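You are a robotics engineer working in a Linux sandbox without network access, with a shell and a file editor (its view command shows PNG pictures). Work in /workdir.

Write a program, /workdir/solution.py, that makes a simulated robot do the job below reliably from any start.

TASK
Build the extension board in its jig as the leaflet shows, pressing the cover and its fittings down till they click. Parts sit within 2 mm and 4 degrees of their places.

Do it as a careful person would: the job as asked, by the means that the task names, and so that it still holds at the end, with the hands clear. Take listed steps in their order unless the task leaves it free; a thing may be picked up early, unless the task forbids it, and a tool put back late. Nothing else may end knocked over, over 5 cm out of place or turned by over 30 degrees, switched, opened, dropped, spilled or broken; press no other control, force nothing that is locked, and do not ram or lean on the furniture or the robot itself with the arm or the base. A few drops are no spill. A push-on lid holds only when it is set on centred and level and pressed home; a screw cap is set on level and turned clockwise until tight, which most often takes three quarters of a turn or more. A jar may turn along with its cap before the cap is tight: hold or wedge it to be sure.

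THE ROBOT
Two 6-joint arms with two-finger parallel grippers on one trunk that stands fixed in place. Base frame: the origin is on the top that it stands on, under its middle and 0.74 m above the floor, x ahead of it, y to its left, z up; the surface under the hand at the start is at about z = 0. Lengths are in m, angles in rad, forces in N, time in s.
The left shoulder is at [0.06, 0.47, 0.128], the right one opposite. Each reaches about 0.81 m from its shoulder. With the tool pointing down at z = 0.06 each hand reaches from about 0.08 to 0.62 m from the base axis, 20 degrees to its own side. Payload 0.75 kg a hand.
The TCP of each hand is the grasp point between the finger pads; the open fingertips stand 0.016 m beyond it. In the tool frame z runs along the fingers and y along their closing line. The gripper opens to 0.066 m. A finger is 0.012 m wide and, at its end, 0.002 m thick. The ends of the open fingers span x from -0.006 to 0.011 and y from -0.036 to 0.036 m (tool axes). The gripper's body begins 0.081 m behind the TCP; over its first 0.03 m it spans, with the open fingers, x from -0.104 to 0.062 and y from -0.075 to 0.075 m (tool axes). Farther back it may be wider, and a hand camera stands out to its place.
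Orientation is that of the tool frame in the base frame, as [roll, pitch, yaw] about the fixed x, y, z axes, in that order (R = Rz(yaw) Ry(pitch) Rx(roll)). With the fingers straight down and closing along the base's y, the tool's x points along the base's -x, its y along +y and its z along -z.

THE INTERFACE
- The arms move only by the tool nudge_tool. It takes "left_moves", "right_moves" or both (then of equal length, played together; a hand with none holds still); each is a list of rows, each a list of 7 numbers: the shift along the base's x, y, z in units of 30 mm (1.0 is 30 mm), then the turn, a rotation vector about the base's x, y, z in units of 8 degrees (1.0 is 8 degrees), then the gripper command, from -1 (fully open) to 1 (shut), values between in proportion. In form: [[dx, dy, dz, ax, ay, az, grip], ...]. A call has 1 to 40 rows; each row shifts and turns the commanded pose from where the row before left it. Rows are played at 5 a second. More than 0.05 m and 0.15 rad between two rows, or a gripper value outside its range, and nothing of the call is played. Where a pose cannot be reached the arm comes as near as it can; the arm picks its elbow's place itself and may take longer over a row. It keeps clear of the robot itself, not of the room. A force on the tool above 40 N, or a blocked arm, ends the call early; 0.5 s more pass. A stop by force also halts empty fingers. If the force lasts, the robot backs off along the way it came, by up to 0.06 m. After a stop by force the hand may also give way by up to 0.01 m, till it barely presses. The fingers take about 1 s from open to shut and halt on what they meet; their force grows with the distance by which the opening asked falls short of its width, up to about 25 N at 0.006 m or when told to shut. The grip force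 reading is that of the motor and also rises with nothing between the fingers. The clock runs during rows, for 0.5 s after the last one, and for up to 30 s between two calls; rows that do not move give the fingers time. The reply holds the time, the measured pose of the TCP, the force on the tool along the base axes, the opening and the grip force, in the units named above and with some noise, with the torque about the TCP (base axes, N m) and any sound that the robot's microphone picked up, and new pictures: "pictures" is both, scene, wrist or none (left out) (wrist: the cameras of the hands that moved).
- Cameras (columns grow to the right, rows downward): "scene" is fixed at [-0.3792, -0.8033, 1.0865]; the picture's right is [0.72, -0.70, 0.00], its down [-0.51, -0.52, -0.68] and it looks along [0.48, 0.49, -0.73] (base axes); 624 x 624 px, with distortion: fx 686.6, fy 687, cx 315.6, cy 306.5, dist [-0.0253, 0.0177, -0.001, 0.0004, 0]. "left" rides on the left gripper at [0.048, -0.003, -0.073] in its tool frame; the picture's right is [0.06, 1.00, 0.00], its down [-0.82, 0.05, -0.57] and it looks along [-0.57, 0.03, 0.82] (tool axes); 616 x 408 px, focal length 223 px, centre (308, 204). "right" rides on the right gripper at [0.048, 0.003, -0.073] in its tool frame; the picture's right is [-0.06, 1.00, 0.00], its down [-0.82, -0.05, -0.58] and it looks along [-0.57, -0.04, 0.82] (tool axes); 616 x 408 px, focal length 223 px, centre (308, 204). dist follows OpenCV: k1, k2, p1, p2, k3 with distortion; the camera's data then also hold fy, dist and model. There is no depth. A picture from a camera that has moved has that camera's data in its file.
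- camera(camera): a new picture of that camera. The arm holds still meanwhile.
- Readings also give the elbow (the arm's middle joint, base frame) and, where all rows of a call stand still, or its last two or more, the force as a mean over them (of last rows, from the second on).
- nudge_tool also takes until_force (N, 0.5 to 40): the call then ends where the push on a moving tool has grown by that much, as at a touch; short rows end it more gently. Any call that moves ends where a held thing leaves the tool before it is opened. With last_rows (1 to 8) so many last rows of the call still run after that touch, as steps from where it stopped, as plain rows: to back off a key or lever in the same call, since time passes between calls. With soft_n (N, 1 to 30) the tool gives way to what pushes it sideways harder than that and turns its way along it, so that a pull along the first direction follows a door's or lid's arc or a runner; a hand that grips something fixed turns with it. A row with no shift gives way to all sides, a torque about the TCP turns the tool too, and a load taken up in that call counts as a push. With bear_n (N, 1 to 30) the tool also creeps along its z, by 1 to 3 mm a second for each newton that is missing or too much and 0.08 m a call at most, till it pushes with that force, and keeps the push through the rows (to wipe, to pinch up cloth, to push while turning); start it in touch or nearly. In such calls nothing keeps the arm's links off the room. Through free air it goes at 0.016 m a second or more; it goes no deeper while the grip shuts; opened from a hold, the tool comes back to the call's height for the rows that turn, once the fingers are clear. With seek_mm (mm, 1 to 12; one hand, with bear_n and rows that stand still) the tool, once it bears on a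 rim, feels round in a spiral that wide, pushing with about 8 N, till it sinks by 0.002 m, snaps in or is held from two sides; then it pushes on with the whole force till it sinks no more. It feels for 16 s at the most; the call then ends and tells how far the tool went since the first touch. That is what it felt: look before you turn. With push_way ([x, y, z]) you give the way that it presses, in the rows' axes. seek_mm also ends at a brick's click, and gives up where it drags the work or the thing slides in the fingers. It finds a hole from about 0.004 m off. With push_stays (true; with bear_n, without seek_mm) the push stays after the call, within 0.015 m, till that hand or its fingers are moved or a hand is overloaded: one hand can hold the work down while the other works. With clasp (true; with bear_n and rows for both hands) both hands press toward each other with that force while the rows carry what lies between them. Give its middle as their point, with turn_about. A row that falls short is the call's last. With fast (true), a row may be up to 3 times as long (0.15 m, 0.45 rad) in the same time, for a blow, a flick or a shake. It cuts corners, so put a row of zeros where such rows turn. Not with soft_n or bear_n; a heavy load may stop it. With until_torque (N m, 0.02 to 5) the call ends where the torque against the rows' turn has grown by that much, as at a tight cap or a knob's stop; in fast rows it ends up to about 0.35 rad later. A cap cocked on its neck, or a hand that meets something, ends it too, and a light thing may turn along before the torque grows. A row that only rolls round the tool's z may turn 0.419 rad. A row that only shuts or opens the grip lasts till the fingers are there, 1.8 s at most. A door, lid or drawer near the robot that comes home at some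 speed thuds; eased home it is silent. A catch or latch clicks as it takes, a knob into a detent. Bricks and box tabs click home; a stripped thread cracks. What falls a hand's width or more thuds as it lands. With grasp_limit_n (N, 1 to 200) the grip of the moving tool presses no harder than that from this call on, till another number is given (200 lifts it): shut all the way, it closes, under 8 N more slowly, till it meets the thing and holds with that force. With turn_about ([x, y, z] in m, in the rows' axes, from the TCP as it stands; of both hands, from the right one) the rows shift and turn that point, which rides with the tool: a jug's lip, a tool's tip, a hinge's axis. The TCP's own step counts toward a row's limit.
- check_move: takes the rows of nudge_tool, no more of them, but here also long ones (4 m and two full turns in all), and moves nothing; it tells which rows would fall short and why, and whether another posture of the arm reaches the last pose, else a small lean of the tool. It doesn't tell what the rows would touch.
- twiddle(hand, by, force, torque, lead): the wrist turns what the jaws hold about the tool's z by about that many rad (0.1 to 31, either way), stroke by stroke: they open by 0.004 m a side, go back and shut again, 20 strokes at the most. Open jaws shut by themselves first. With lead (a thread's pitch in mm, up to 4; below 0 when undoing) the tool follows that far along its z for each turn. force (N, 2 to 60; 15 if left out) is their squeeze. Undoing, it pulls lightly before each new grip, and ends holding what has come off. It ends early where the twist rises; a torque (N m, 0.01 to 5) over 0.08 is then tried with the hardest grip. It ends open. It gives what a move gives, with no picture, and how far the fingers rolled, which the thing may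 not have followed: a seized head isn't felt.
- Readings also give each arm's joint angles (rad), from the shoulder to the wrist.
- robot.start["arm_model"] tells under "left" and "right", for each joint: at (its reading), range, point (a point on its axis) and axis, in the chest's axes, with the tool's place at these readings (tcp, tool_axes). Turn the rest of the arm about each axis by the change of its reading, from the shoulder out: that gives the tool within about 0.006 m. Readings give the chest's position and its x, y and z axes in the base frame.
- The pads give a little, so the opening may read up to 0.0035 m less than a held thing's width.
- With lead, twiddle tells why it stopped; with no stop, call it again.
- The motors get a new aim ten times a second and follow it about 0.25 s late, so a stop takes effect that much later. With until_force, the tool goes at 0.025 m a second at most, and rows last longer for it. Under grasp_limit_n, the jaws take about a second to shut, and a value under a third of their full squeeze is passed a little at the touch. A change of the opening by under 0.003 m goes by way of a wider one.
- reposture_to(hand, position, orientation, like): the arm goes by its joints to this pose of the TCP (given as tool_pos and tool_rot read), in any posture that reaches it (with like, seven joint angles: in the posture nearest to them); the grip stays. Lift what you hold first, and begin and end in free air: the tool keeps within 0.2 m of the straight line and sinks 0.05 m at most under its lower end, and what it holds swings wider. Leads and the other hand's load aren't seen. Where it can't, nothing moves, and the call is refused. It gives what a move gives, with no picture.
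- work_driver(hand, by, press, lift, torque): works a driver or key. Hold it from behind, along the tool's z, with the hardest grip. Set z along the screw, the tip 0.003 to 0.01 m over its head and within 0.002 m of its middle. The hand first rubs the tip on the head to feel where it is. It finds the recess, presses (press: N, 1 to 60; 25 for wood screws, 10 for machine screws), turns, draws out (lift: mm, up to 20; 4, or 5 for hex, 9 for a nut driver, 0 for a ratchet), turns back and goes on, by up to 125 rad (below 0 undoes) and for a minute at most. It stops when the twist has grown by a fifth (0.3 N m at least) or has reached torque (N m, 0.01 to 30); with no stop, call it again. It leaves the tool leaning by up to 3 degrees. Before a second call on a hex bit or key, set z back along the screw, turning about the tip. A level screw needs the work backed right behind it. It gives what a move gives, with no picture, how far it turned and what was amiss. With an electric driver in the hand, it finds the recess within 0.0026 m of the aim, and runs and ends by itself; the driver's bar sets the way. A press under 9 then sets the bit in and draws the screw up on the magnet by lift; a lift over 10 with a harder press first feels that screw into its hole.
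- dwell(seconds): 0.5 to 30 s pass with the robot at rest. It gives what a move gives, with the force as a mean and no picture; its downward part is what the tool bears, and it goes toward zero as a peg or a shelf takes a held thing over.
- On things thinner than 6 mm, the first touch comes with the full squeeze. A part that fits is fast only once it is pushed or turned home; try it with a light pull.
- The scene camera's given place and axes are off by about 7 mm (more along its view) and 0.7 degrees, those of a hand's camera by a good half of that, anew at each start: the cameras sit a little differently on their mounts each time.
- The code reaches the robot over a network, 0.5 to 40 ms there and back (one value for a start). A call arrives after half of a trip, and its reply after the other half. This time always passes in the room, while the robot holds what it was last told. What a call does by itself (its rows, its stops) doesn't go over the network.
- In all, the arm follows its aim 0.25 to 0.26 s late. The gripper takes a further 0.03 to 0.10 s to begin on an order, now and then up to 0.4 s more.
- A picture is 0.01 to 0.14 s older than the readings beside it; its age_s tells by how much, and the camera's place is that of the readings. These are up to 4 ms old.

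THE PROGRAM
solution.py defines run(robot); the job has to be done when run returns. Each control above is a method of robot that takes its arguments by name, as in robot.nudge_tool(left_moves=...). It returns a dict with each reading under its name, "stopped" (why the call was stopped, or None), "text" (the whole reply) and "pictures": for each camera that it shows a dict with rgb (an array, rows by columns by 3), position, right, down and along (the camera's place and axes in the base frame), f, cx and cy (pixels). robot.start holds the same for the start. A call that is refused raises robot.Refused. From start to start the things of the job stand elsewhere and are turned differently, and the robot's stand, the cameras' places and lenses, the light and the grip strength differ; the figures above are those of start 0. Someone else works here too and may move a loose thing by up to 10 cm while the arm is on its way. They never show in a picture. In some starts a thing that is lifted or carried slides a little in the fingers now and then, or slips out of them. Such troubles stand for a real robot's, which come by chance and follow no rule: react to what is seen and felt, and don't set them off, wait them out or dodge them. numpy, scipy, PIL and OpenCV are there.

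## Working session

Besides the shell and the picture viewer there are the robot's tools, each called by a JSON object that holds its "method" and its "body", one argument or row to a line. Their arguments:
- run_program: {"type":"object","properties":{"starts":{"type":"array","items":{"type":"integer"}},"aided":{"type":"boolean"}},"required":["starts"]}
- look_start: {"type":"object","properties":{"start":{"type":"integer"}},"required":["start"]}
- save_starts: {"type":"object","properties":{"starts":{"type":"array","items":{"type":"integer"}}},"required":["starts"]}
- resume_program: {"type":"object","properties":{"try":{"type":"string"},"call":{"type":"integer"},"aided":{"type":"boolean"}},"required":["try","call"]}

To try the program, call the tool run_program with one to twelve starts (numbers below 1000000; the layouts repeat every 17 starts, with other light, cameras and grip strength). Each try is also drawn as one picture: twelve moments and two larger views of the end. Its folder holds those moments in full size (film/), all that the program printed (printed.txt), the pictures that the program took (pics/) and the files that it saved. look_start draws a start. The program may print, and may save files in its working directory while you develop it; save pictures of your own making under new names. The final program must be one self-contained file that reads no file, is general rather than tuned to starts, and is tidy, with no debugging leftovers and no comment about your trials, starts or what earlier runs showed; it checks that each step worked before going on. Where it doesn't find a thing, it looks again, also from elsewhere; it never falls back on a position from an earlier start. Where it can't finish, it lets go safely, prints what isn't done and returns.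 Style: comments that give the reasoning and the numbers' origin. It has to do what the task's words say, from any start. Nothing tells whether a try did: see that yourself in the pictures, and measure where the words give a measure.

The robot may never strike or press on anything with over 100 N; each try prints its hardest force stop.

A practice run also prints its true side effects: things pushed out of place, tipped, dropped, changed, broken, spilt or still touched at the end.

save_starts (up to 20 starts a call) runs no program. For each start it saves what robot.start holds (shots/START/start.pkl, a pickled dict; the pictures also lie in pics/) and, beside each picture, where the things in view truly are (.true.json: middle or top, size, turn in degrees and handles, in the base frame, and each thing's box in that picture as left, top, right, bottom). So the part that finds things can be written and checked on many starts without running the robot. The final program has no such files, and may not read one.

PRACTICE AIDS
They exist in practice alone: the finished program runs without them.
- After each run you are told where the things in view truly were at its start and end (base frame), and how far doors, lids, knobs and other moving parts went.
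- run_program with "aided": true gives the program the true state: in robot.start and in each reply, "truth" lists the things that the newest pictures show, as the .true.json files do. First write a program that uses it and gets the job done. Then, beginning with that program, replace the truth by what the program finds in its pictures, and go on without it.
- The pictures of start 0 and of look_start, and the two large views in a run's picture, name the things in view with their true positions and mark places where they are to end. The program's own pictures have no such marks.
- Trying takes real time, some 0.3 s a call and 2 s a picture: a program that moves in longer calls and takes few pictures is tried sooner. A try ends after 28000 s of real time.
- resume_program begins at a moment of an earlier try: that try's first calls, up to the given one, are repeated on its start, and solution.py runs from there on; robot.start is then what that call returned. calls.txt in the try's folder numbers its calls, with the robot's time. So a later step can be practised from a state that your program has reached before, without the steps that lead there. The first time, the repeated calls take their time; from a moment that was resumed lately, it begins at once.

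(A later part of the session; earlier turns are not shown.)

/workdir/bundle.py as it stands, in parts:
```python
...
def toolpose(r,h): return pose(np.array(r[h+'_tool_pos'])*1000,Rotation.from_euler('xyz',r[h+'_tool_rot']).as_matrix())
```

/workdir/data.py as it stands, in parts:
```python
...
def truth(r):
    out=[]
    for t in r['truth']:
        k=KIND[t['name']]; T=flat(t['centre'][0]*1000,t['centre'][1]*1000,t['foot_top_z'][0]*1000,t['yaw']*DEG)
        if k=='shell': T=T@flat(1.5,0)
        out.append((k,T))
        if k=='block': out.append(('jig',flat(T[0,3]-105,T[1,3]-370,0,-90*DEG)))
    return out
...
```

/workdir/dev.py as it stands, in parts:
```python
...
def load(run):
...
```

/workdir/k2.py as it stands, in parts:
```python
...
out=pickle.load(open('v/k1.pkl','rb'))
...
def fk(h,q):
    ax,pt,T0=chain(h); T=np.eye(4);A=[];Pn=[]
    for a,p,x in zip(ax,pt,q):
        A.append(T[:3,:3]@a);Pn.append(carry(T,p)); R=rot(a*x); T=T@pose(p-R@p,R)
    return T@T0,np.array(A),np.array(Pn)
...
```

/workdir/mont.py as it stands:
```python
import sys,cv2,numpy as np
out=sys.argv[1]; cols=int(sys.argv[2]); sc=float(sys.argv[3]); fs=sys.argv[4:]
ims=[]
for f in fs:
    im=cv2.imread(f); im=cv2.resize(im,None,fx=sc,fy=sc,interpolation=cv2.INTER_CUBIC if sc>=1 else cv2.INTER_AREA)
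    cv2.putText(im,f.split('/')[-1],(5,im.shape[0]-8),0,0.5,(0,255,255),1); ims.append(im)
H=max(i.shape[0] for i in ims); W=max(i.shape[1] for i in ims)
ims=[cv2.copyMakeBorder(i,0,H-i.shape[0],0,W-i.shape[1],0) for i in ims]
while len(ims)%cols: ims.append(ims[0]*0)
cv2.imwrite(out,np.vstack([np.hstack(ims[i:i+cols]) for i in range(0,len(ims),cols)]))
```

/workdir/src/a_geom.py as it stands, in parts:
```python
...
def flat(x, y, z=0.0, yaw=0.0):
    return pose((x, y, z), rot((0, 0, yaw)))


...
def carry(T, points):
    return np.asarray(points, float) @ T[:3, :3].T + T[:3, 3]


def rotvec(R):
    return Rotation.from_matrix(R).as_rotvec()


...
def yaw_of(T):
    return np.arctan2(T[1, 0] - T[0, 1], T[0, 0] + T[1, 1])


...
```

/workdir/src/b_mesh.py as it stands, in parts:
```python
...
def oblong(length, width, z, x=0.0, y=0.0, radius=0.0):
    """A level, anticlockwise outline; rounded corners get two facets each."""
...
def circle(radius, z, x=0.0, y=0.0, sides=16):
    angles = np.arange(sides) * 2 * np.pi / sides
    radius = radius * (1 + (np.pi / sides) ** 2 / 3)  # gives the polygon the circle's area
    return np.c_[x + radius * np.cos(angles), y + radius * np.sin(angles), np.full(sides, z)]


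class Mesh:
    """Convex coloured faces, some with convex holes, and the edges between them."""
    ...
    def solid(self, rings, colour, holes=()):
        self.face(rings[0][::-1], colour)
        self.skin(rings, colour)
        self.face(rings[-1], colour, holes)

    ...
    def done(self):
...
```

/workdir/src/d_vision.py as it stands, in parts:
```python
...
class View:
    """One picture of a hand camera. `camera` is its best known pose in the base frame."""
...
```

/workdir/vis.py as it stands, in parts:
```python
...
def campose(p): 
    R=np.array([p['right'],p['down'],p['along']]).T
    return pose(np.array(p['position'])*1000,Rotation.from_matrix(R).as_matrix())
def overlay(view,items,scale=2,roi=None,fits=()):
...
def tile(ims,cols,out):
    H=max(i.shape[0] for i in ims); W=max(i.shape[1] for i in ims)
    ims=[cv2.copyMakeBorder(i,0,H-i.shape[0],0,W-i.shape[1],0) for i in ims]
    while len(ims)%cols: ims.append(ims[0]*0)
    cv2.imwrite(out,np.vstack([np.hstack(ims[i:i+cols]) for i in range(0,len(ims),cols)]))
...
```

```bash
cd /workdir; export OMP_NUM_THREADS=1 OPENBLAS_NUM_THREADS=1; cat > k3.py <<'E'
from k2 import *
np.set_printoptions(precision=1)
def ik(h,T,q):
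    q=np.array(q,float)
    for _ in range(8):
        C,A,Pn=fk(h,q); J=np.vstack([np.cross(A,C[:3,3]-Pn).T,A.T]); q+=np.linalg.solve(J,np.r_[T[:3,3]-C[:3,3],rotvec(T[:3,:3]@C[:3,:3].T)])
    return q
def mm(T): T=T.copy(); T[:3,3]*=1000; return T
if __name__=='__main__':
  for run,h in (('006_start0','left'),('006_start7','right')):
    tr,rec=out[run]; q0=None
    for x in rec:
        if x['h']==h and x['note'][0]=='step':
            c=ik(h,mm(x['note'][1]),x['q']); q=ik(h,x['tool'],x['q'])
            if q0 is None: q0=q;c0=c
            print('dc',(c-c0)*1000,'dq',(q-q0)*1000,'lag',(c-q)*1000,'F',x['F'][:3])
  L=dev.load('006_start0'); r=L[30][2]; print({k:v for k,v in r.items() if k not in('pictures','truth','text')}); print([{a:b for a,b in p.items() if a!='png'} for p in r['pictures'].values()] if r.get('pictures') else L[31][2]['pictures']['left']['position'])
E
python3 k3.py
```

```text
dc [0. 0. 0. 0. 0. 0.] dq [0. 0. 0. 0. 0. 0.] lag [ -4.6 -30.8  -2.9  -2.8  -3.7   1.1] F [ 2.3 -6.8 -1.2]
dc [-5.7  4.2 -6.9 -0.   2.7 -5.7] dq [-5.1 -0.5 -0.5 -0.   1.  -1.1] lag [ -5.3 -26.1  -9.2  -2.7  -2.   -3.6] F [-1.7  0.5 -2.3]
dc [ 0. -0.  0. -0.  0.  0.] dq [-5.3 -0.5 -0.9 -0.1  1.4 -1.3] lag [  0.6 -30.3  -1.9  -2.7  -5.1   2.3] F [ 2.  -3.9 -1.4]
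dc [ 5.8 -4.1  6.7  0.  -2.6  5.8] dq [-5.3 -0.6 -1.1 -0.   1.7 -0.3] lag [  6.4 -34.3   5.   -2.8  -8.    7.1] F [ 4.1 -8.6  0.9]
dc [11.6 -8.1 13.4 -0.  -5.2 11.6] dq [ 1.3 -3.9  6.7 -0.5 -0.9  8.5] lag [  5.6 -35.    3.8  -2.3  -8.    4.2] F [ 4.3 -9.4  0.4]
dc [ 17.4 -12.1  19.9   0.   -7.8  17.4] dq [ 4.8 -6.1 11.  -0.4 -3.1 11.9] lag [  8.  -36.7   6.   -2.4  -8.3   6.6] F [ 5.8 -9.9 -1. ]
dc [11.6 -8.1 13.4  0.  -5.2 11.6] dq [ 4.6 -7.6 13.1  0.5 -5.5 11.5] lag [  2.3 -31.3  -2.6  -3.2  -3.4   1.1] F [ 3.3 -5.1 -1.2]
dc [ 5.8 -4.1  6.7 -0.  -2.6  5.8] dq [ 4.9 -7.6 12.5 -0.4 -3.1 10.1] lag [ -3.8 -27.2  -8.6  -2.3  -3.3  -3.2] F [ 0.6 -2.  -2.9]
dc [  3.2 -13.4  22.   -0.   -8.6   3.2] dq [ 5.2 -9.5 18.1 -0.5 -6.8  8.3] lag [ -6.6 -34.6   0.9  -2.3  -5.5  -4. ] F [ 2.2 -9.1 -0.8]
dc [  0.7 -22.6  37.    0.  -14.4   0.7] dq [  0.5 -18.5  31.4  -0.6 -11.    5.7] lag [ -4.5 -34.8   2.8  -2.2  -7.   -4. ] F [  3.8 -10.   -0.6]
dc [  3.2 -13.4  22.    0.   -8.6   3.2] dq [  0.7 -18.7  31.4  -1.4  -9.    6.1] lag [ -2.1 -25.4 -12.3  -1.3  -3.2  -1.9] F [-0.6 -0.2 -3. ]
dc [ 5.8 -4.1  6.7 -0.  -2.6  5.8] dq [  1.5 -19.   18.6  -2.3  -4.    7.1] lag [ -0.4 -15.9 -14.8  -0.5  -2.3  -0.3] F [-2.2  6.  -1.1]
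dc [ 8.3  5.3 -8.7 -0.   3.4  8.3] dq [  0.8 -17.5   4.5  -2.3   1.    6.3] lag [  2.8  -8.  -16.1  -0.5  -1.2   3.1] F [-2.8  5.3 -1.3]
dc [ 10.8  14.7 -24.3  -0.    9.6  10.8] dq [  0.1 -12.7  -3.9  -0.6   0.9   5.1] lag [  6.   -3.4 -23.3  -2.2   5.    6.7] F [-3.9  8.7 -1. ]
dc [ 8.3  5.3 -8.7 -0.   3.4  8.3] dq [  1.2 -11.9  -2.4  -1.7  -4.    6.5] lag [  2.4 -13.6  -9.2  -1.1   3.7   2.9] F [ 3.1 -3.7  0.3]
dc [ 5.8 -4.1  6.7 -0.  -2.6  5.8] dq [  1.  -10.6   5.7  -1.2  -4.4   6.2] lag [  0.1 -24.3  -1.8  -1.6  -1.9   0.6] F [ 2.5 -7.2  0.3]
dc [ 5.8 -6.9  1.  -0.   5.9  5.8] dq [  1.2 -11.5   7.2  -1.6  -4.1   6.5] lag [ -0.1 -26.2  -9.   -1.2   6.4   0.3] F [ 3.  -6.2 -0.9]
dc [ 5.8 -9.7 -4.9 -0.  14.5  5.8] dq [  0.3 -13.9  10.9  -0.9   0.3   5.5] lag [  0.8 -26.5 -18.7  -1.9  10.6   1.3] F [ 2.6 -4.4 -2.1]
dc [ 5.8 -6.9  1.   0.   5.9  5.8] dq [  0.5 -13.4   9.7  -1.4  -0.3   5.8] lag [  0.6 -24.3 -11.6  -1.4   2.6   1. ] F [ 3.1 -7.4 -1.2]
dc [ 5.8 -4.1  6.7 -0.  -2.6  5.8] dq [  0.5 -13.1  12.6  -1.7 -10.2   5.9] lag [  0.6 -21.7  -8.8  -1.    3.9   1. ] F [ 2.3 -6.5  0. ]
dc [  5.8  -1.2  12.4  -0.  -11.2   5.8] dq [  1.2 -13.8  17.8  -1.4 -17.9   6.4] lag [ -0.  -18.2  -8.3  -1.4   3.1   0.5] F [ 2.  -5.6  0.8]
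dc [  5.8   1.8  17.9   0.  -19.7   5.8] dq [  0.6 -14.5  23.6  -1.7 -27.3   5.8] lag [  0.6 -14.5  -8.6  -1.1   4.    1. ] F [ 1.9 -6.3  0.9]
dc [  5.8  -1.2  12.4  -0.  -11.2   5.8] dq [  0.3 -13.6  22.2  -1.2 -18.    5.5] lag [  0.8 -18.4 -12.7  -1.6   3.1   1.3] F [ 0.4 -0.5 -1.7]
dc [ 5.8 -4.1  6.7  0.  -2.6  5.8] dq [  0.4 -14.1  18.   -1.8  -6.9   5.9] lag [  0.7 -20.7 -14.1  -1.    0.6   1. ] F [-1.3  3.9 -1.7]
dc [0. 0. 0. 0. 0. 0.] dq [0. 0. 0. 0. 0. 0.] lag [  31.9  -56.2  172.7   45.6 -205.5 1669.4] F [ -3.4 -10.5  -2.2]
dc [-6.2  3.1 -4.9  0.   1.9 -6.2] dq [-2.4  5.9 -6.8 -1.3  2.5 -5.3] lag [  28.2  -59.   174.6   46.9 -206.1 1668.5] F [ -4.2 -10.5  -1.5]
dc [ 0. -0.  0.  0.  0.  0.] dq [-2.9  4.9 -6.  -0.5  0.8 -5.9] lag [  34.8  -61.1  178.7   46.1 -206.3 1675.2] F [-2.6 -6.1 -0.5]
dc [ 6.2 -3.   4.8  0.  -1.8  6.2] dq [-2.8  5.2 -6.5 -0.5  1.  -5.8] lag [  41.   -64.4  184.1   46.1 -208.3 1681.4] F [-0.8 -2.9  0.4]
dc [12.5 -6.   9.5  0.  -3.6 12.5] dq [-0.1  5.6 -6.1 -0.   0.5 -0.1] lag [  44.5  -67.7  188.4   45.6 -209.6 1681.9] F [1.8 0.6 0.6]
dc [18.8 -8.8 14.1  0.  -5.3 18.8] dq [ 6.   5.1 -4.5  0.5 -0.3  5.9] lag [  44.7  -70.1  191.4   45.1 -210.5 1682.2] F [3.6 6.5 1.4]
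dc [12.5 -6.   9.5  0.  -3.6 12.5] dq [ 6.1  4.7 -3.5  0.5 -0.8  6.1] lag [  38.3  -66.8  185.8   45.1 -208.2 1675.8] F [1.6 3.2 0.4]
dc [ 6.2 -3.   4.8 -0.  -1.8  6.2] dq [ 6.4  5.6 -5.3 -0.2  1.8  6.4] lag [  31.8  -64.8  182.8   45.9 -209.1 1669.2] F [-3.4 -6.  -1.9]
dc [  8.2   6.3 -10.1   0.    3.8   8.2] dq [  5.5  10.7 -17.5   0.5   7.    5.1] lag [  34.6  -60.6  180.2   45.1 -208.8 1672.4] F [-4.5 -9.8 -2.2]
dc [ 10.2  15.6 -25.2   0.    9.5  10.2] dq [  6.2  23.5 -38.1  -0.2  16.7   5.5] lag [  35.9  -64.   185.7   45.8 -212.7 1674. ] F [ -4.1 -11.   -2.4]
dc [  8.2   6.3 -10.1   0.    3.8   8.2] dq [  6.4  22.2 -35.5  -0.4  11.    6. ] lag [  33.7  -72.1  198.2   46.  -212.7 1671.5] F [1.2 6.7 1.6]
dc [ 6.2 -3.   4.8 -0.  -1.8  6.2] dq [  6.   21.5 -18.9  -0.4   4.8   5.9] lag [  32.2  -80.7  196.5   46.1 -212.2 1669.7] F [ 3.  11.3  1.6]
dc [  4.2 -12.2  19.6   0.   -7.3   4.2] dq [ 6.3 18.3 -7.9 -1.2  1.1  5.6] lag [  29.8  -86.7  200.2   46.9 -213.9 1668. ] F [ 4.3 11.7  1.2]
dc [  2.2 -21.4  34.1  -0.  -12.7   2.2] dq [  5.8   2.   18.8  -0.7 -11.2   3.5] lag [  28.3  -79.5  188.    46.4 -207.  1668. ] F [ 2.3 11.5  0.8]
dc [  4.2 -12.2  19.6   0.   -7.3   4.2] dq [ 5.5  2.  17.6 -0.  -6.5  3.9] lag [  30.6  -70.4  174.7   45.7 -206.3 1669.7] F [-2.2 -4.8 -2.9]
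dc [ 6.2 -3.   4.8  0.  -1.8  6.2] dq [ 5.1  1.9  4.3  1.  -2.4  4. ] lag [  33.1  -61.   173.3   44.7 -204.9 1671.5] F [-3.1 -8.3 -2.7]
dc [ 6.2 -6.1 -0.7  0.   6.8  6.2] dq [ 4.9  1.4 -3.2  1.   5.4  3.5] lag [  33.3  -63.7  175.2   44.6 -204.1 1672.1] F [-3.8 -8.2 -1.6]
dc [ 6.2 -9.1 -6.4  0.  15.5  6.2] dq [  4.    3.2 -15.6   1.2  20.5   2. ] lag [  34.1  -68.5  182.    44.5 -210.5 1673.6] F [-3.5 -7.6 -2.4]
dc [ 6.2 -6.1 -0.7 -0.   6.8  6.2] dq [  4.8   2.5 -14.9   0.3  12.5   2.2] lag [  33.4  -64.7  186.9   45.3 -211.2 1673.4] F [ 0.  -2.2  0.6]
dc [ 6.2 -3.   4.8  0.  -1.8  6.2] dq [  4.3   2.9 -14.5   1.2   2.3   2.9] lag [  33.9  -62.1  192.    44.4 -209.6 1672.7] F [-0.4  2.2  2.6]
dc [  6.2   0.1  10.3   0.  -10.4   6.2] dq [  4.9   2.7 -10.6  -0.3  -5.4   4.1] lag [  33.3  -58.7  193.6   45.9 -210.6 1671.5] F [0.  1.7 3.4]
dc [  6.2   3.4  15.6   0.  -19.    6.2] dq [  5.2   3.   -0.9  -0.7 -14.4   4.9] lag [  33.   -55.8  189.2   46.3 -210.1 1670.7] F [0.2 3.  3.4]
dc [  6.2   0.1  10.3   0.  -10.4   6.2] dq [  5.1   2.8  -0.6  -0.5 -10.    4.6] lag [  33.1  -58.8  183.6   46.1 -205.9 1671. ] F [-0.1 -1.   1.1]
dc [ 6.2 -3.   4.8  0.  -1.8  6.2] dq [ 4.1  3.8 -1.2  1.  -4.3  2.1] lag [  34.   -62.9  178.8   44.6 -203.  1673.5] F [-1.2 -3.3  0.2]
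{'stopped': None, 'time': 47.5, 'left_tool_pos': [0.2338, 0.0719, 0.0871], 'left_tool_rot': [3.103, -0.017, -1.602], 'left_contact_force': [4.1, -7.8, -1.3], 'left_mean force': [4.45, -7.97, -0.98], 'left_torque': [-0.1, -0.02, -0.11], 'left_finger_gap': 0.0661, 'left_grasp_force': 0.0, 'left_joint angles': [1.14, 0.33, 0.0, 1.6, 0.045, 1.211, 2.662], 'left_elbow': [0.1239, 0.33, 0.392], 'right_tool_pos': [0.2989, -0.4, 0.1953], 'right_tool_rot': [-3.138, -0.019, 3.141], 'right_contact_force': [1.4, 1.2, -0.1], 'right_mean force': [0.83, 0.74, -0.21], 'right_torque': [0.0, -0.02, -0.04], 'right_finger_gap': 0.0661, 'right_grasp_force': 0.0, 'right_joint angles': [0.284, -0.344, 0.0, 2.033, 0.002, 1.473, 0.283], 'right_elbow': [0.0171, -0.483, 0.4311], "left joints allow a turn about the tool's z of": [5.585, -0.349], 'chest position': [0.0001, -0.0002, 0.128], 'chest axes': [[1.0, 0.0, 0.0], [0.0, 1.0, 0.0], [0.0, 0.0, 1.0]]}
[{'position': array([0.2, 0. , 0.2]), 'right': array([-1., -0.,  0.]), 'down': array([-0. ,  0.8,  0.6]), 'along': array([-0. ,  0.6, -0.8]), 'f': 223.1, 'cx': 308.0, 'cy': 204.0, 'age_s': 0.119}]
```

```bash
cd /workdir; export OMP_NUM_THREADS=1 OPENBLAS_NUM_THREADS=1; cat > k4.py <<'E'
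from k3 import *
np.set_printoptions(precision=2)
for run,h in (('006_start0','left'),('006_start2','left')):
    L=dev.load(run); q0=None
    for n,k,r,note in L:
        if isinstance(note,tuple) and note[0]=='step' and h+'_moves' in k:
            qq=np.array(r[h+'_joint angles'])[[0,1,3,4,5,6]]; c=ik(h,mm(note[1]),qq); q=ik(h,toolpose(r,h),qq)
            C,A,Pn=fk(h,q); J=np.vstack([np.cross(A,C[:3,3]-Pn).T/1000,A.T]); tau=-J.T@np.r_[r[h+'_contact_force'],r[h+'_torque']]
            if q0 is None: q0=q;c0=c
            print(' | '.join('%5.1f %5.1f %5.2f'%((q-q0)[j]*1000,(c-q)[j]*1000,tau[j]) for j in range(6)))
    print()
E
python3 k4.py
```

```text
  0.0  -4.6 -0.28 |   0.0 -30.8 -0.20 |   0.0  -2.9  1.73 |   0.0  -2.8 -0.17 |   0.0  -3.7  1.43 |   0.0   1.1 -0.01
 -5.1  -5.3 -0.58 |  -0.5 -26.1 -1.03 |  -0.5  -9.2 -0.85 |  -0.0  -2.7 -0.30 |   1.0  -2.0 -0.09 |  -1.1  -3.6 -0.06
 -5.3   0.6  0.13 |  -0.5 -30.3 -0.41 |  -0.9  -1.9  0.90 |  -0.1  -2.7  0.02 |   1.4  -5.1  0.91 |  -1.3   2.3 -0.01
 -5.3   6.4  0.09 |  -0.6 -34.3  0.81 |  -1.1   5.0  2.89 |  -0.0  -2.8  0.04 |   1.7  -8.0  1.77 |  -0.3   7.1  0.04
  1.3   5.6  0.01 |  -3.9 -35.0  0.63 |   6.7   3.8  3.01 |  -0.5  -2.3  0.06 |  -0.9  -8.0  1.95 |   8.5   4.2  0.08
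  4.8   8.0  0.58 |  -6.1 -36.7  0.01 |  11.0   6.0  2.91 |  -0.4  -2.4  0.29 |  -3.1  -8.3  2.15 |  11.9   6.6  0.08
  4.6   2.3  0.50 |  -7.6 -31.3 -0.17 |  13.1  -2.6  1.49 |   0.5  -3.2  0.19 |  -5.5  -3.4  1.28 |  11.5   1.1 -0.02
  4.9  -3.8  0.02 |  -7.6 -27.2 -1.12 |  12.5  -8.6 -0.07 |  -0.4  -2.3 -0.12 |  -3.1  -3.3  0.57 |  10.1  -3.2 -0.13
  5.2  -6.6 -0.61 |  -9.5 -34.6  0.09 |  18.1   0.9  2.44 |  -0.5  -2.3 -0.37 |  -6.8  -5.5  1.82 |   8.3  -4.0 -0.13
  0.5  -4.5 -0.16 | -18.5 -34.8  0.19 |  31.4   2.8  2.86 |  -0.6  -2.2 -0.17 | -11.0  -7.0  2.03 |   5.7  -4.0 -0.08
  0.7  -2.1 -0.26 | -18.7 -25.4 -1.33 |  31.4 -12.3 -0.77 |  -1.4  -1.3 -0.16 |  -9.0  -3.2  0.09 |   6.1  -1.9 -0.03
  1.5  -0.4  0.16 | -19.0 -15.9 -0.73 |  18.6 -14.8 -2.05 |  -2.3  -0.5  0.10 |  -4.0  -2.3 -1.16 |   7.1  -0.3  0.02
  0.8   2.8 -0.28 | -17.5  -8.0 -0.97 |   4.5 -16.1 -2.15 |  -2.3  -0.5 -0.14 |   1.0  -1.2 -1.26 |   6.3   3.1  0.07
  0.1   6.0 -0.15 | -12.7  -3.4 -0.78 |  -3.9 -23.3 -2.86 |  -0.6  -2.2 -0.02 |   0.9   5.0 -1.76 |   5.1   6.7  0.11
  1.2   2.4  0.65 | -11.9 -13.6  0.29 |  -2.4  -9.2  1.34 |  -1.7  -1.1  0.21 |  -4.0   3.7  0.85 |   6.5   2.9  0.00
  1.0   0.1 -0.28 | -10.6 -24.3  0.43 |   5.7  -1.8  2.18 |  -1.2  -1.6 -0.16 |  -4.4  -1.9  1.42 |   6.2   0.6  0.00
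  1.2  -0.1  0.18 | -11.5 -26.2  0.03 |   7.2  -9.0  1.84 |  -1.6  -1.2 -0.02 |  -4.1   6.4  1.49 |   6.5   0.3 -0.05
  0.3   0.8  0.27 | -13.9 -26.5 -0.65 |  10.9 -18.7  0.97 |  -0.9  -1.9  0.08 |   0.3  10.6  1.11 |   5.5   1.3  0.02
  0.5   0.6 -0.05 | -13.4 -24.3 -0.20 |   9.7 -11.6  1.95 |  -1.4  -1.4 -0.05 |  -0.3   2.6  1.57 |   5.8   1.0 -0.01
  0.5   0.6 -0.19 | -13.1 -21.7  0.27 |  12.6  -8.8  1.91 |  -1.7  -1.0 -0.16 | -10.2   3.9  1.29 |   5.9   1.0 -0.04
  1.2  -0.0 -0.23 | -13.8 -18.2  0.61 |  17.8  -8.3  1.88 |  -1.4  -1.4 -0.09 | -17.9   3.1  1.11 |   6.4   0.5  0.04
  0.6   0.6 -0.37 | -14.5 -14.5  0.69 |  23.6  -8.6  2.08 |  -1.7  -1.1 -0.18 | -27.3   4.0  1.22 |   5.8   1.0  0.00
  0.3   0.8  0.05 | -13.6 -18.4 -0.66 |  22.2 -12.7 -0.19 |  -1.2  -1.6  0.03 | -18.0   3.1  0.24 |   5.5   1.3  0.03
  0.4   0.7  0.21 | -14.1 -20.7 -0.93 |  18.0 -14.1 -1.59 |  -1.8  -1.0  0.04 |  -6.9   0.6 -0.73 |   5.9   1.0 -0.04

  0.0  -4.3 -0.67 |   0.0 -25.7 -0.13 |   0.0 -10.0  2.54 |   0.0  -3.0 -0.39 |   0.0   3.4  1.90 |   0.0  -5.4 -0.11
 -6.0  -3.8 -0.17 |  -0.7 -19.8 -1.62 |   1.5 -19.9 -1.76 |  -0.2  -2.8 -0.22 |  -0.8   7.3 -0.46 |  -6.0  -5.0 -0.14
 -6.2   1.9  0.22 |  -0.7 -25.1 -0.85 |   1.1 -11.1  0.59 |  -0.2  -2.8  0.01 |  -0.4   3.8  0.81 |  -6.2   0.8 -0.06
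 -6.1   7.4 -0.03 |  -0.5 -30.4  0.05 |   0.5  -2.3  2.67 |  -0.2  -2.8 -0.04 |   0.0   0.3  1.87 |  -6.0   6.3  0.03
  1.7   5.2 -0.06 |  -6.1 -29.8  0.00 |   8.5  -2.3  2.73 |  -0.0  -3.0  0.01 |  -2.4  -0.3  1.96 |  -0.3   6.1  0.08
  4.8   7.8  0.20 | -10.5 -30.5 -0.24 |  17.4  -3.2  2.55 |   0.1  -3.1  0.05 |  -6.9   1.3  1.96 |   2.7   8.8  0.05
  5.2   1.7 -0.14 | -10.7 -25.3 -0.53 |  17.3 -11.1  0.69 |   0.1  -3.2 -0.10 |  -6.6   4.0  0.78 |   3.2   2.7  0.01
  4.1  -2.8  0.04 | -10.6 -20.3 -1.00 |  16.5 -18.4 -1.48 |  -0.1  -3.0 -0.08 |  -3.7   4.0 -0.57 |   4.1  -3.9 -0.13
  1.7  -3.9  0.24 | -11.1 -28.0 -0.56 |  16.2  -5.1  1.25 |  -0.2  -2.9 -0.03 |  -2.9  -1.6  1.13 |   1.7  -5.0 -0.10
 -4.2  -1.6 -0.10 | -18.7 -28.5  0.28 |  24.5  -0.5  2.54 |  -0.1  -2.9 -0.18 |  -5.8  -3.4  1.68 |  -4.2  -2.7 -0.11
 -4.6   2.4 -0.15 | -18.1 -21.0 -1.34 |  23.0 -11.8 -1.17 |   0.5  -3.6 -0.07 |  -2.1  -2.4 -0.18 |  -4.8   1.5  0.01
 -4.2   5.5 -0.24 | -18.5 -12.4 -0.91 |  15.6 -17.5 -2.50 |  -0.2  -2.8 -0.14 |  -0.7   1.0 -1.36 |  -4.1   4.4  0.06
 -0.2   4.9 -0.17 | -15.7  -6.9 -0.75 |   0.4 -15.4 -3.09 |   0.5  -3.5 -0.08 |   5.0   0.2 -1.90 |  -2.4   6.1  0.06
  3.1   5.1  0.58 |  -8.3  -6.0 -0.61 | -12.2 -16.1 -2.85 |   0.6  -3.6  0.29 |  10.2  -0.0 -1.77 |   0.8   6.3  0.07
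  3.5   1.2 -0.35 |  -8.2 -14.5  0.81 | -11.8  -3.2  1.70 |  -0.7  -2.4 -0.15 |   7.7  -2.5  0.83 |   1.6   2.1  0.02
  3.6  -2.3 -0.12 |  -9.1 -21.8  0.22 |   0.1  -1.9  2.25 |  -0.8  -2.3 -0.14 |   2.7  -2.4  1.47 |   1.7  -1.5 -0.05
  3.2  -2.0 -0.11 | -10.0 -24.0 -0.18 |   1.2  -8.6  1.18 |  -0.6  -2.4 -0.14 |   6.0   3.0  1.03 |   1.4  -1.2 -0.08
  3.0  -1.8  0.05 |  -9.9 -27.2 -1.12 |   0.9 -13.9 -0.25 |  -1.3  -1.7 -0.01 |  12.9   4.7  0.39 |   1.5  -1.3 -0.05
  3.0  -1.8 -0.06 | -10.0 -24.0 -0.48 |   0.7  -8.0  0.96 |  -1.8  -1.3 -0.09 |   8.3   0.6  0.88 |   1.6  -1.4 -0.06
  3.2  -1.9  0.22 |  -9.9 -20.9  0.65 |   3.5  -5.4  2.02 |  -1.4  -1.6  0.05 |  -2.7   3.0  1.12 |   1.5  -1.3 -0.03
  1.8  -0.5 -0.10 |  -9.4 -18.3  0.52 |  10.8  -7.2  1.60 |  -0.0  -3.0 -0.12 | -10.8   2.5  0.91 |  -0.4   0.6 -0.08
  2.7  -1.4 -0.14 | -10.9 -13.5  0.83 |  16.7  -7.8  1.78 |  -0.2  -2.8 -0.15 | -22.4   5.5  0.89 |   0.5  -0.3 -0.08
  2.6  -1.3  0.11 |  -9.3 -18.4  0.23 |  14.3 -10.7  0.34 |  -0.8  -2.3 -0.04 | -11.3   3.0  0.22 |   0.7  -0.5 -0.05
  2.1  -0.8  0.13 | -10.0 -20.9 -1.33 |  15.3 -17.1 -1.37 |  -0.4  -2.6  0.01 |  -0.8   1.1 -0.29 |   0.3  -0.0 -0.04
```

```bash
cd /workdir; export OMP_NUM_THREADS=1 OPENBLAS_NUM_THREADS=1; cat > l1.py <<'E'
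from data import *
for s in range(17):
    d=json.load(open(f'shots/{s}/pics/000_scene.true.json')); d=d if isinstance(d,list) else d['things']
    tr=truth({'truth':d}); D=dict(tr); lf=D['leaflet']; out=[]
    for k,T in tr:
        if k in('leaflet','block','stand'): continue
        rl,rr=np.hypot(T[0,3]-60,T[1,3]-470),np.hypot(T[0,3]-60,T[1,3]+470); p=carry(inv(lf),T[:3,3]); r=min(rl,rr)
        f=-p[1]-96.5
        if r>530 or r<200 or (f<80 and abs(p[0])<290) or np.hypot(*T[:2,3])<170 or k in('jig','cover'): out.append('%s(%d,%d)r%d%s'%(k[:4],T[0,3],T[1,3],r,' L%d/%d'%(f,abs(p[0])-210) if f<80 and abs(p[0])<290 else ''))
    print(s,'leaf',lf[:2,3].astype(int),int(yaw_of(lf)/DEG),' '.join(out))
ims=[]
for s in (0,5,3,8):
    r=pickle.load(open(f'shots/{s}/start.pkl','rb')); p=r['pictures']['scene']; v=View(p,campose(p)); D=dict(truth({'truth':json.load(open(f'shots/{s}/pics/000_scene.true.json'))})) 
    m=Mesh(); m.solid([oblong(420,193,0),oblong(420,2,265,0,56)],pm.WHITE); m.done()
    c=Mesh(); c.solid([circle(50,0),circle(50,60),circle(25,60.1),circle(25,400)],pm.WHITE); c.done()
    b=Mesh(); b.solid([circle(105,0),circle(105,15),circle(65,15.1),circle(65,170)],pm.WHITE); b.done()
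    I=inv(v.camera); ims.append(overlay(v,[(m,I@D['leaflet']),(c,I),(b,I@flat(60,470)),(b,I@flat(60,-470))],1.4))
tile(ims,2,'v/a.png')
E
python3 l1.py
```

```text
0 leaf [565 -43] -90 blac(214,-405)r167 term(113,43)r430 cove(371,-31)r537 fuse(408,237)r418 L60/70 jig(250,-25)r483
1 leaf [569   9] -92 cove(392,-65)r523 L77/-129 sock(565,-265)r545 L-102/63 jig(300,-25)r505
2 leaf [617  42] -89 cove(435,-25)r581 sock(94,-72)r399 sock(610,-306)r573 sock(555,-240)r545 L-29/70 jig(300,25)r505
3 leaf [621 138] -90 cove(411,-19)r571 sock(588,-245)r573 sock(583,-335)r540 jig(300,25)r505
4 leaf [613 -38] -92 red(168,-335)r172 blac(473,-174)r508 L38/-69 cove(407,-67)r531 sock(601,-423)r543 jig(300,-75)r462
5 leaf [601 -40] -87 red(134,-303)r182 term(519,222)r521 L-28/55 cove(429,-75)r540 L77/-184 jig(300,-75)r462
6 leaf [586   7] -96 cove(401,27)r559 sock(112,-22)r451 jig(300,25)r505
7 leaf [512  25] -88 shel(207,355)r186 term(94,352)r122 cove(303,77)r462 sock(56,-321)r149 fuse(372,257)r377 L35/26 jig(200,25)r466
8 leaf [622  22] -90 cove(431,9)r591 jig(300,25)r505
9 leaf [499  25] -90 shel(222,358)r196 gree(44,-313)r157 term(112,66)r407 cove(325,22)r520 L77/-207 sock(104,-24)r448 sock(420,-245)r424 L-17/60 sock(207,-445)r149 swit(352,284)r346 L50/49 lens(425,266)r418 L-22/31 jig(200,25)r466
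10 leaf [610  77] -88 gree(620,-306)r583 term(426,292)r406 L79/11 cove(398,6)r574 sock(112,-317)r161 sock(111,-73)r400 fuse(471,306)r442 L34/23 jig(300,25)r505
11 leaf [614 -67] -88 gree(473,-145)r525 L47/-136 cove(405,53)r541 swit(137,38)r438 lens(480,124)r544 L30/-14 jig(300,-25)r505Traceback (most recent call last):
  File "/workdir/l1.py", line 4, in <module>
    tr=truth({'truth':d}); D=dict(tr); lf=D['leaflet']; out=[]
                                          ~^^^^^^^^^^^
KeyError: 'leaflet'
```

View /workdir/v/a.png

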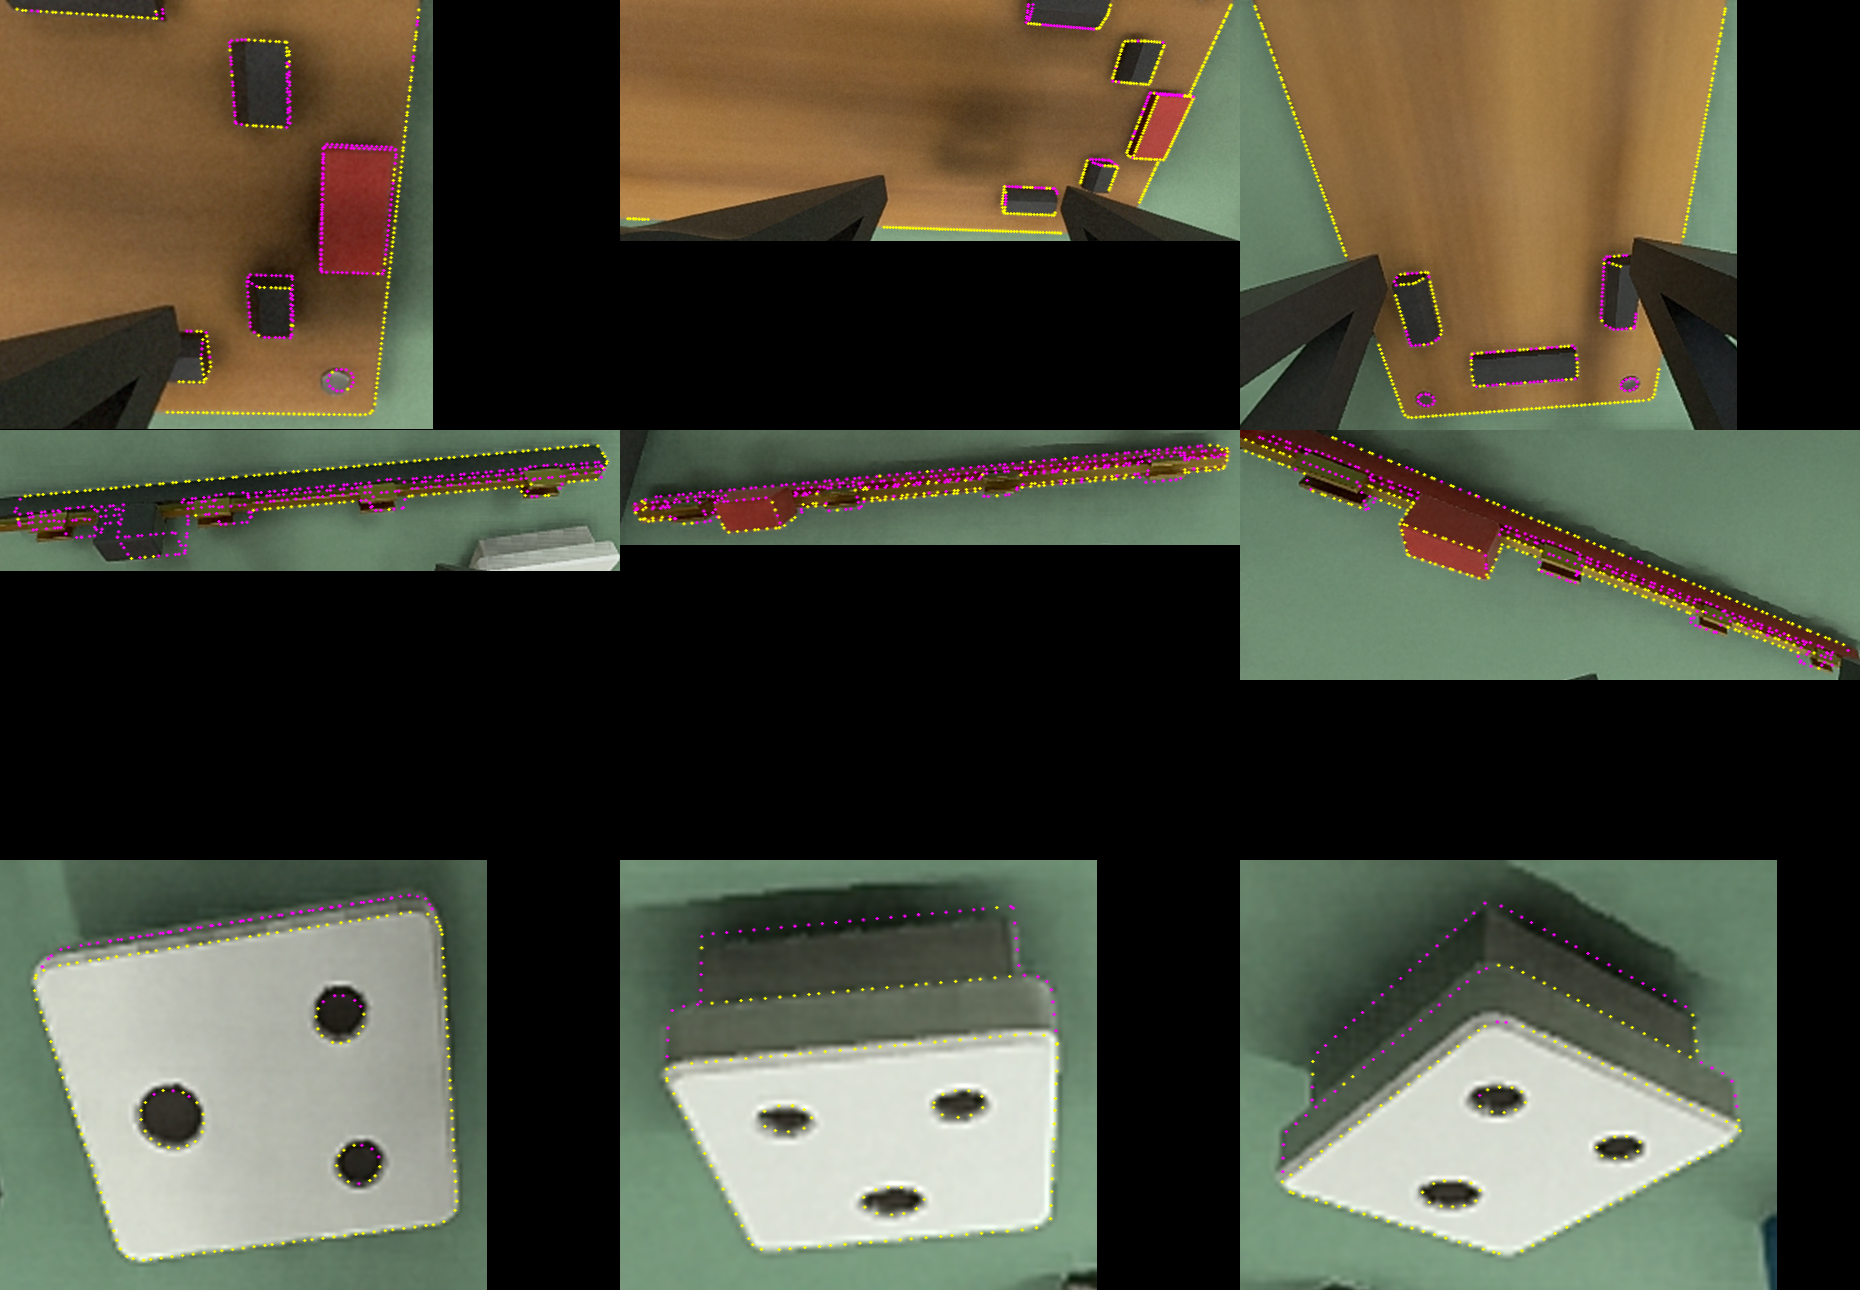

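```bash
cd /workdir; export OMP_NUM_THREADS=1 OPENBLAS_NUM_THREADS=1; cat >> data.py <<'E'
def shot_truth(s):
    out={}
    for c in('scene','left','right'):
        for t in json.load(open(f'/workdir/shots/{s}/pics/000_{c}.true.json')): out[t['name'],tuple(t['centre'])]=t
    return truth({'truth':out.values()})
E
sed -i "s/tr=truth({'truth':d})/tr=shot_truth(s)/; s/for s in range(17)/for s in range(12,17)/; s/lf=D\['leaflet'\]/lf=D.get('leaflet',np.eye(4))/" l1.py; python3 l1.py
```

```text
Traceback (most recent call last):
  File "/workdir/l1.py", line 4, in <module>
    tr=shot_truth(s); D=dict(tr); lf=D.get('leaflet',np.eye(4)); out=[]
  File "/workdir/data.py", line 33, in shot_truth
    for t in json.load(open(f'/workdir/shots/{s}/pics/000_{c}.true.json')): out[t['name'],tuple(t['centre'])]=t
                                                                                ~^^^^^^^^
TypeError: string indices must be integers, not 'str'
```

```bash
cd /workdir; export OMP_NUM_THREADS=1 OPENBLAS_NUM_THREADS=1; sed -i "s/000_{c}.true.json')): out/000_{c}.true.json'))['things']: out/" data.py; sed -i "s/D=dict(truth({'truth':json.load(open(f'shots\/{s}\/pics\/000_scene.true.json'))}))/D=dict(shot_truth(s))/" l1.py; python3 l1.py
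```

```text
12 leaf [0 0] 0 shel(184,229)r270 L-325/-25 red(609,-439)r549 cove(396,-58)r531 jig(300,-75)r462
13 leaf [580  25] -91 term(114,283)r194 cove(413,42)r554 L70/-195 sock(106,-294)r181 swit(161,323)r178 lens(593,331)r550 jig(300,25)r505
14 leaf [586 117] -88 shel(231,389)r189 blac(166,-315)r187 term(434,305)r408 L48/-16 cove(404,24)r563 sock(135,-75)r402 sock(607,-269)r582 jig(300,25)r505
15 leaf [557 -30] -87 gree(137,-314)r173 term(409,161)r466 L41/-11 cove(378,-7)r561 lens(75,316)r154 jig(250,-25)r483
16 leaf [605  97] -89 term(592,355)r544 L-88/48 cove(446,1)r607 L64/-116 sock(553,-195)r564 sock(606,-401)r550 swit(456,347)r414 L48/42 jig(300,25)r505
```

View /workdir/v/a.png

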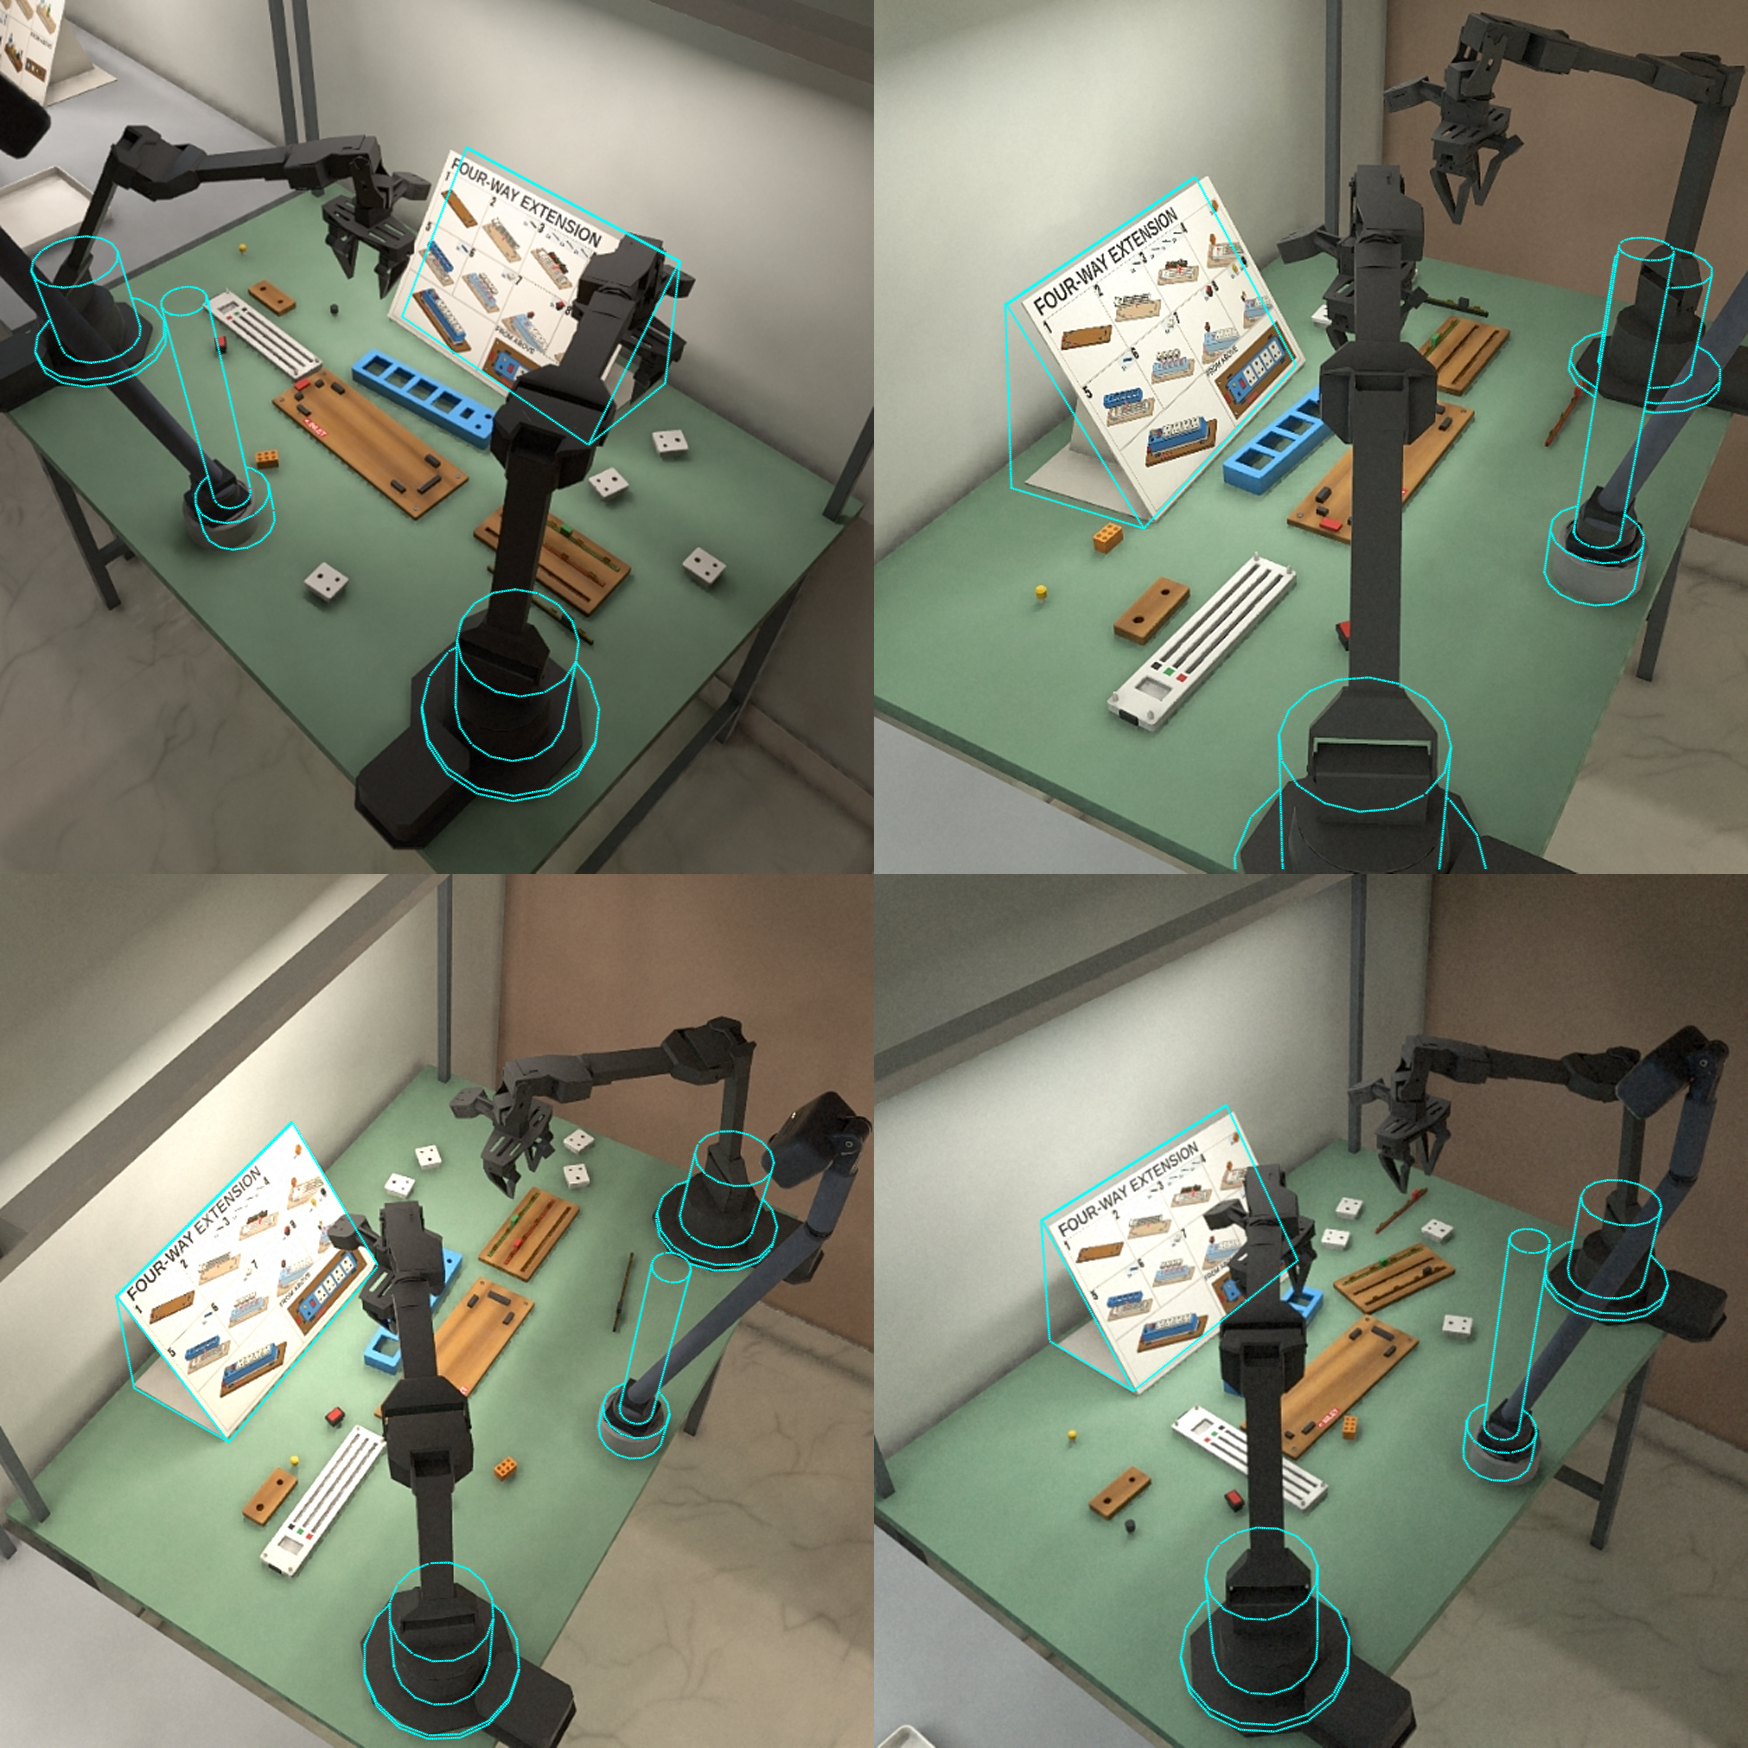

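```bash
cd /workdir; python3 mont.py v/a.png 3 0.9 shots/12/pics/000_{scene,left,right}.png
```

```text
(no output)
```

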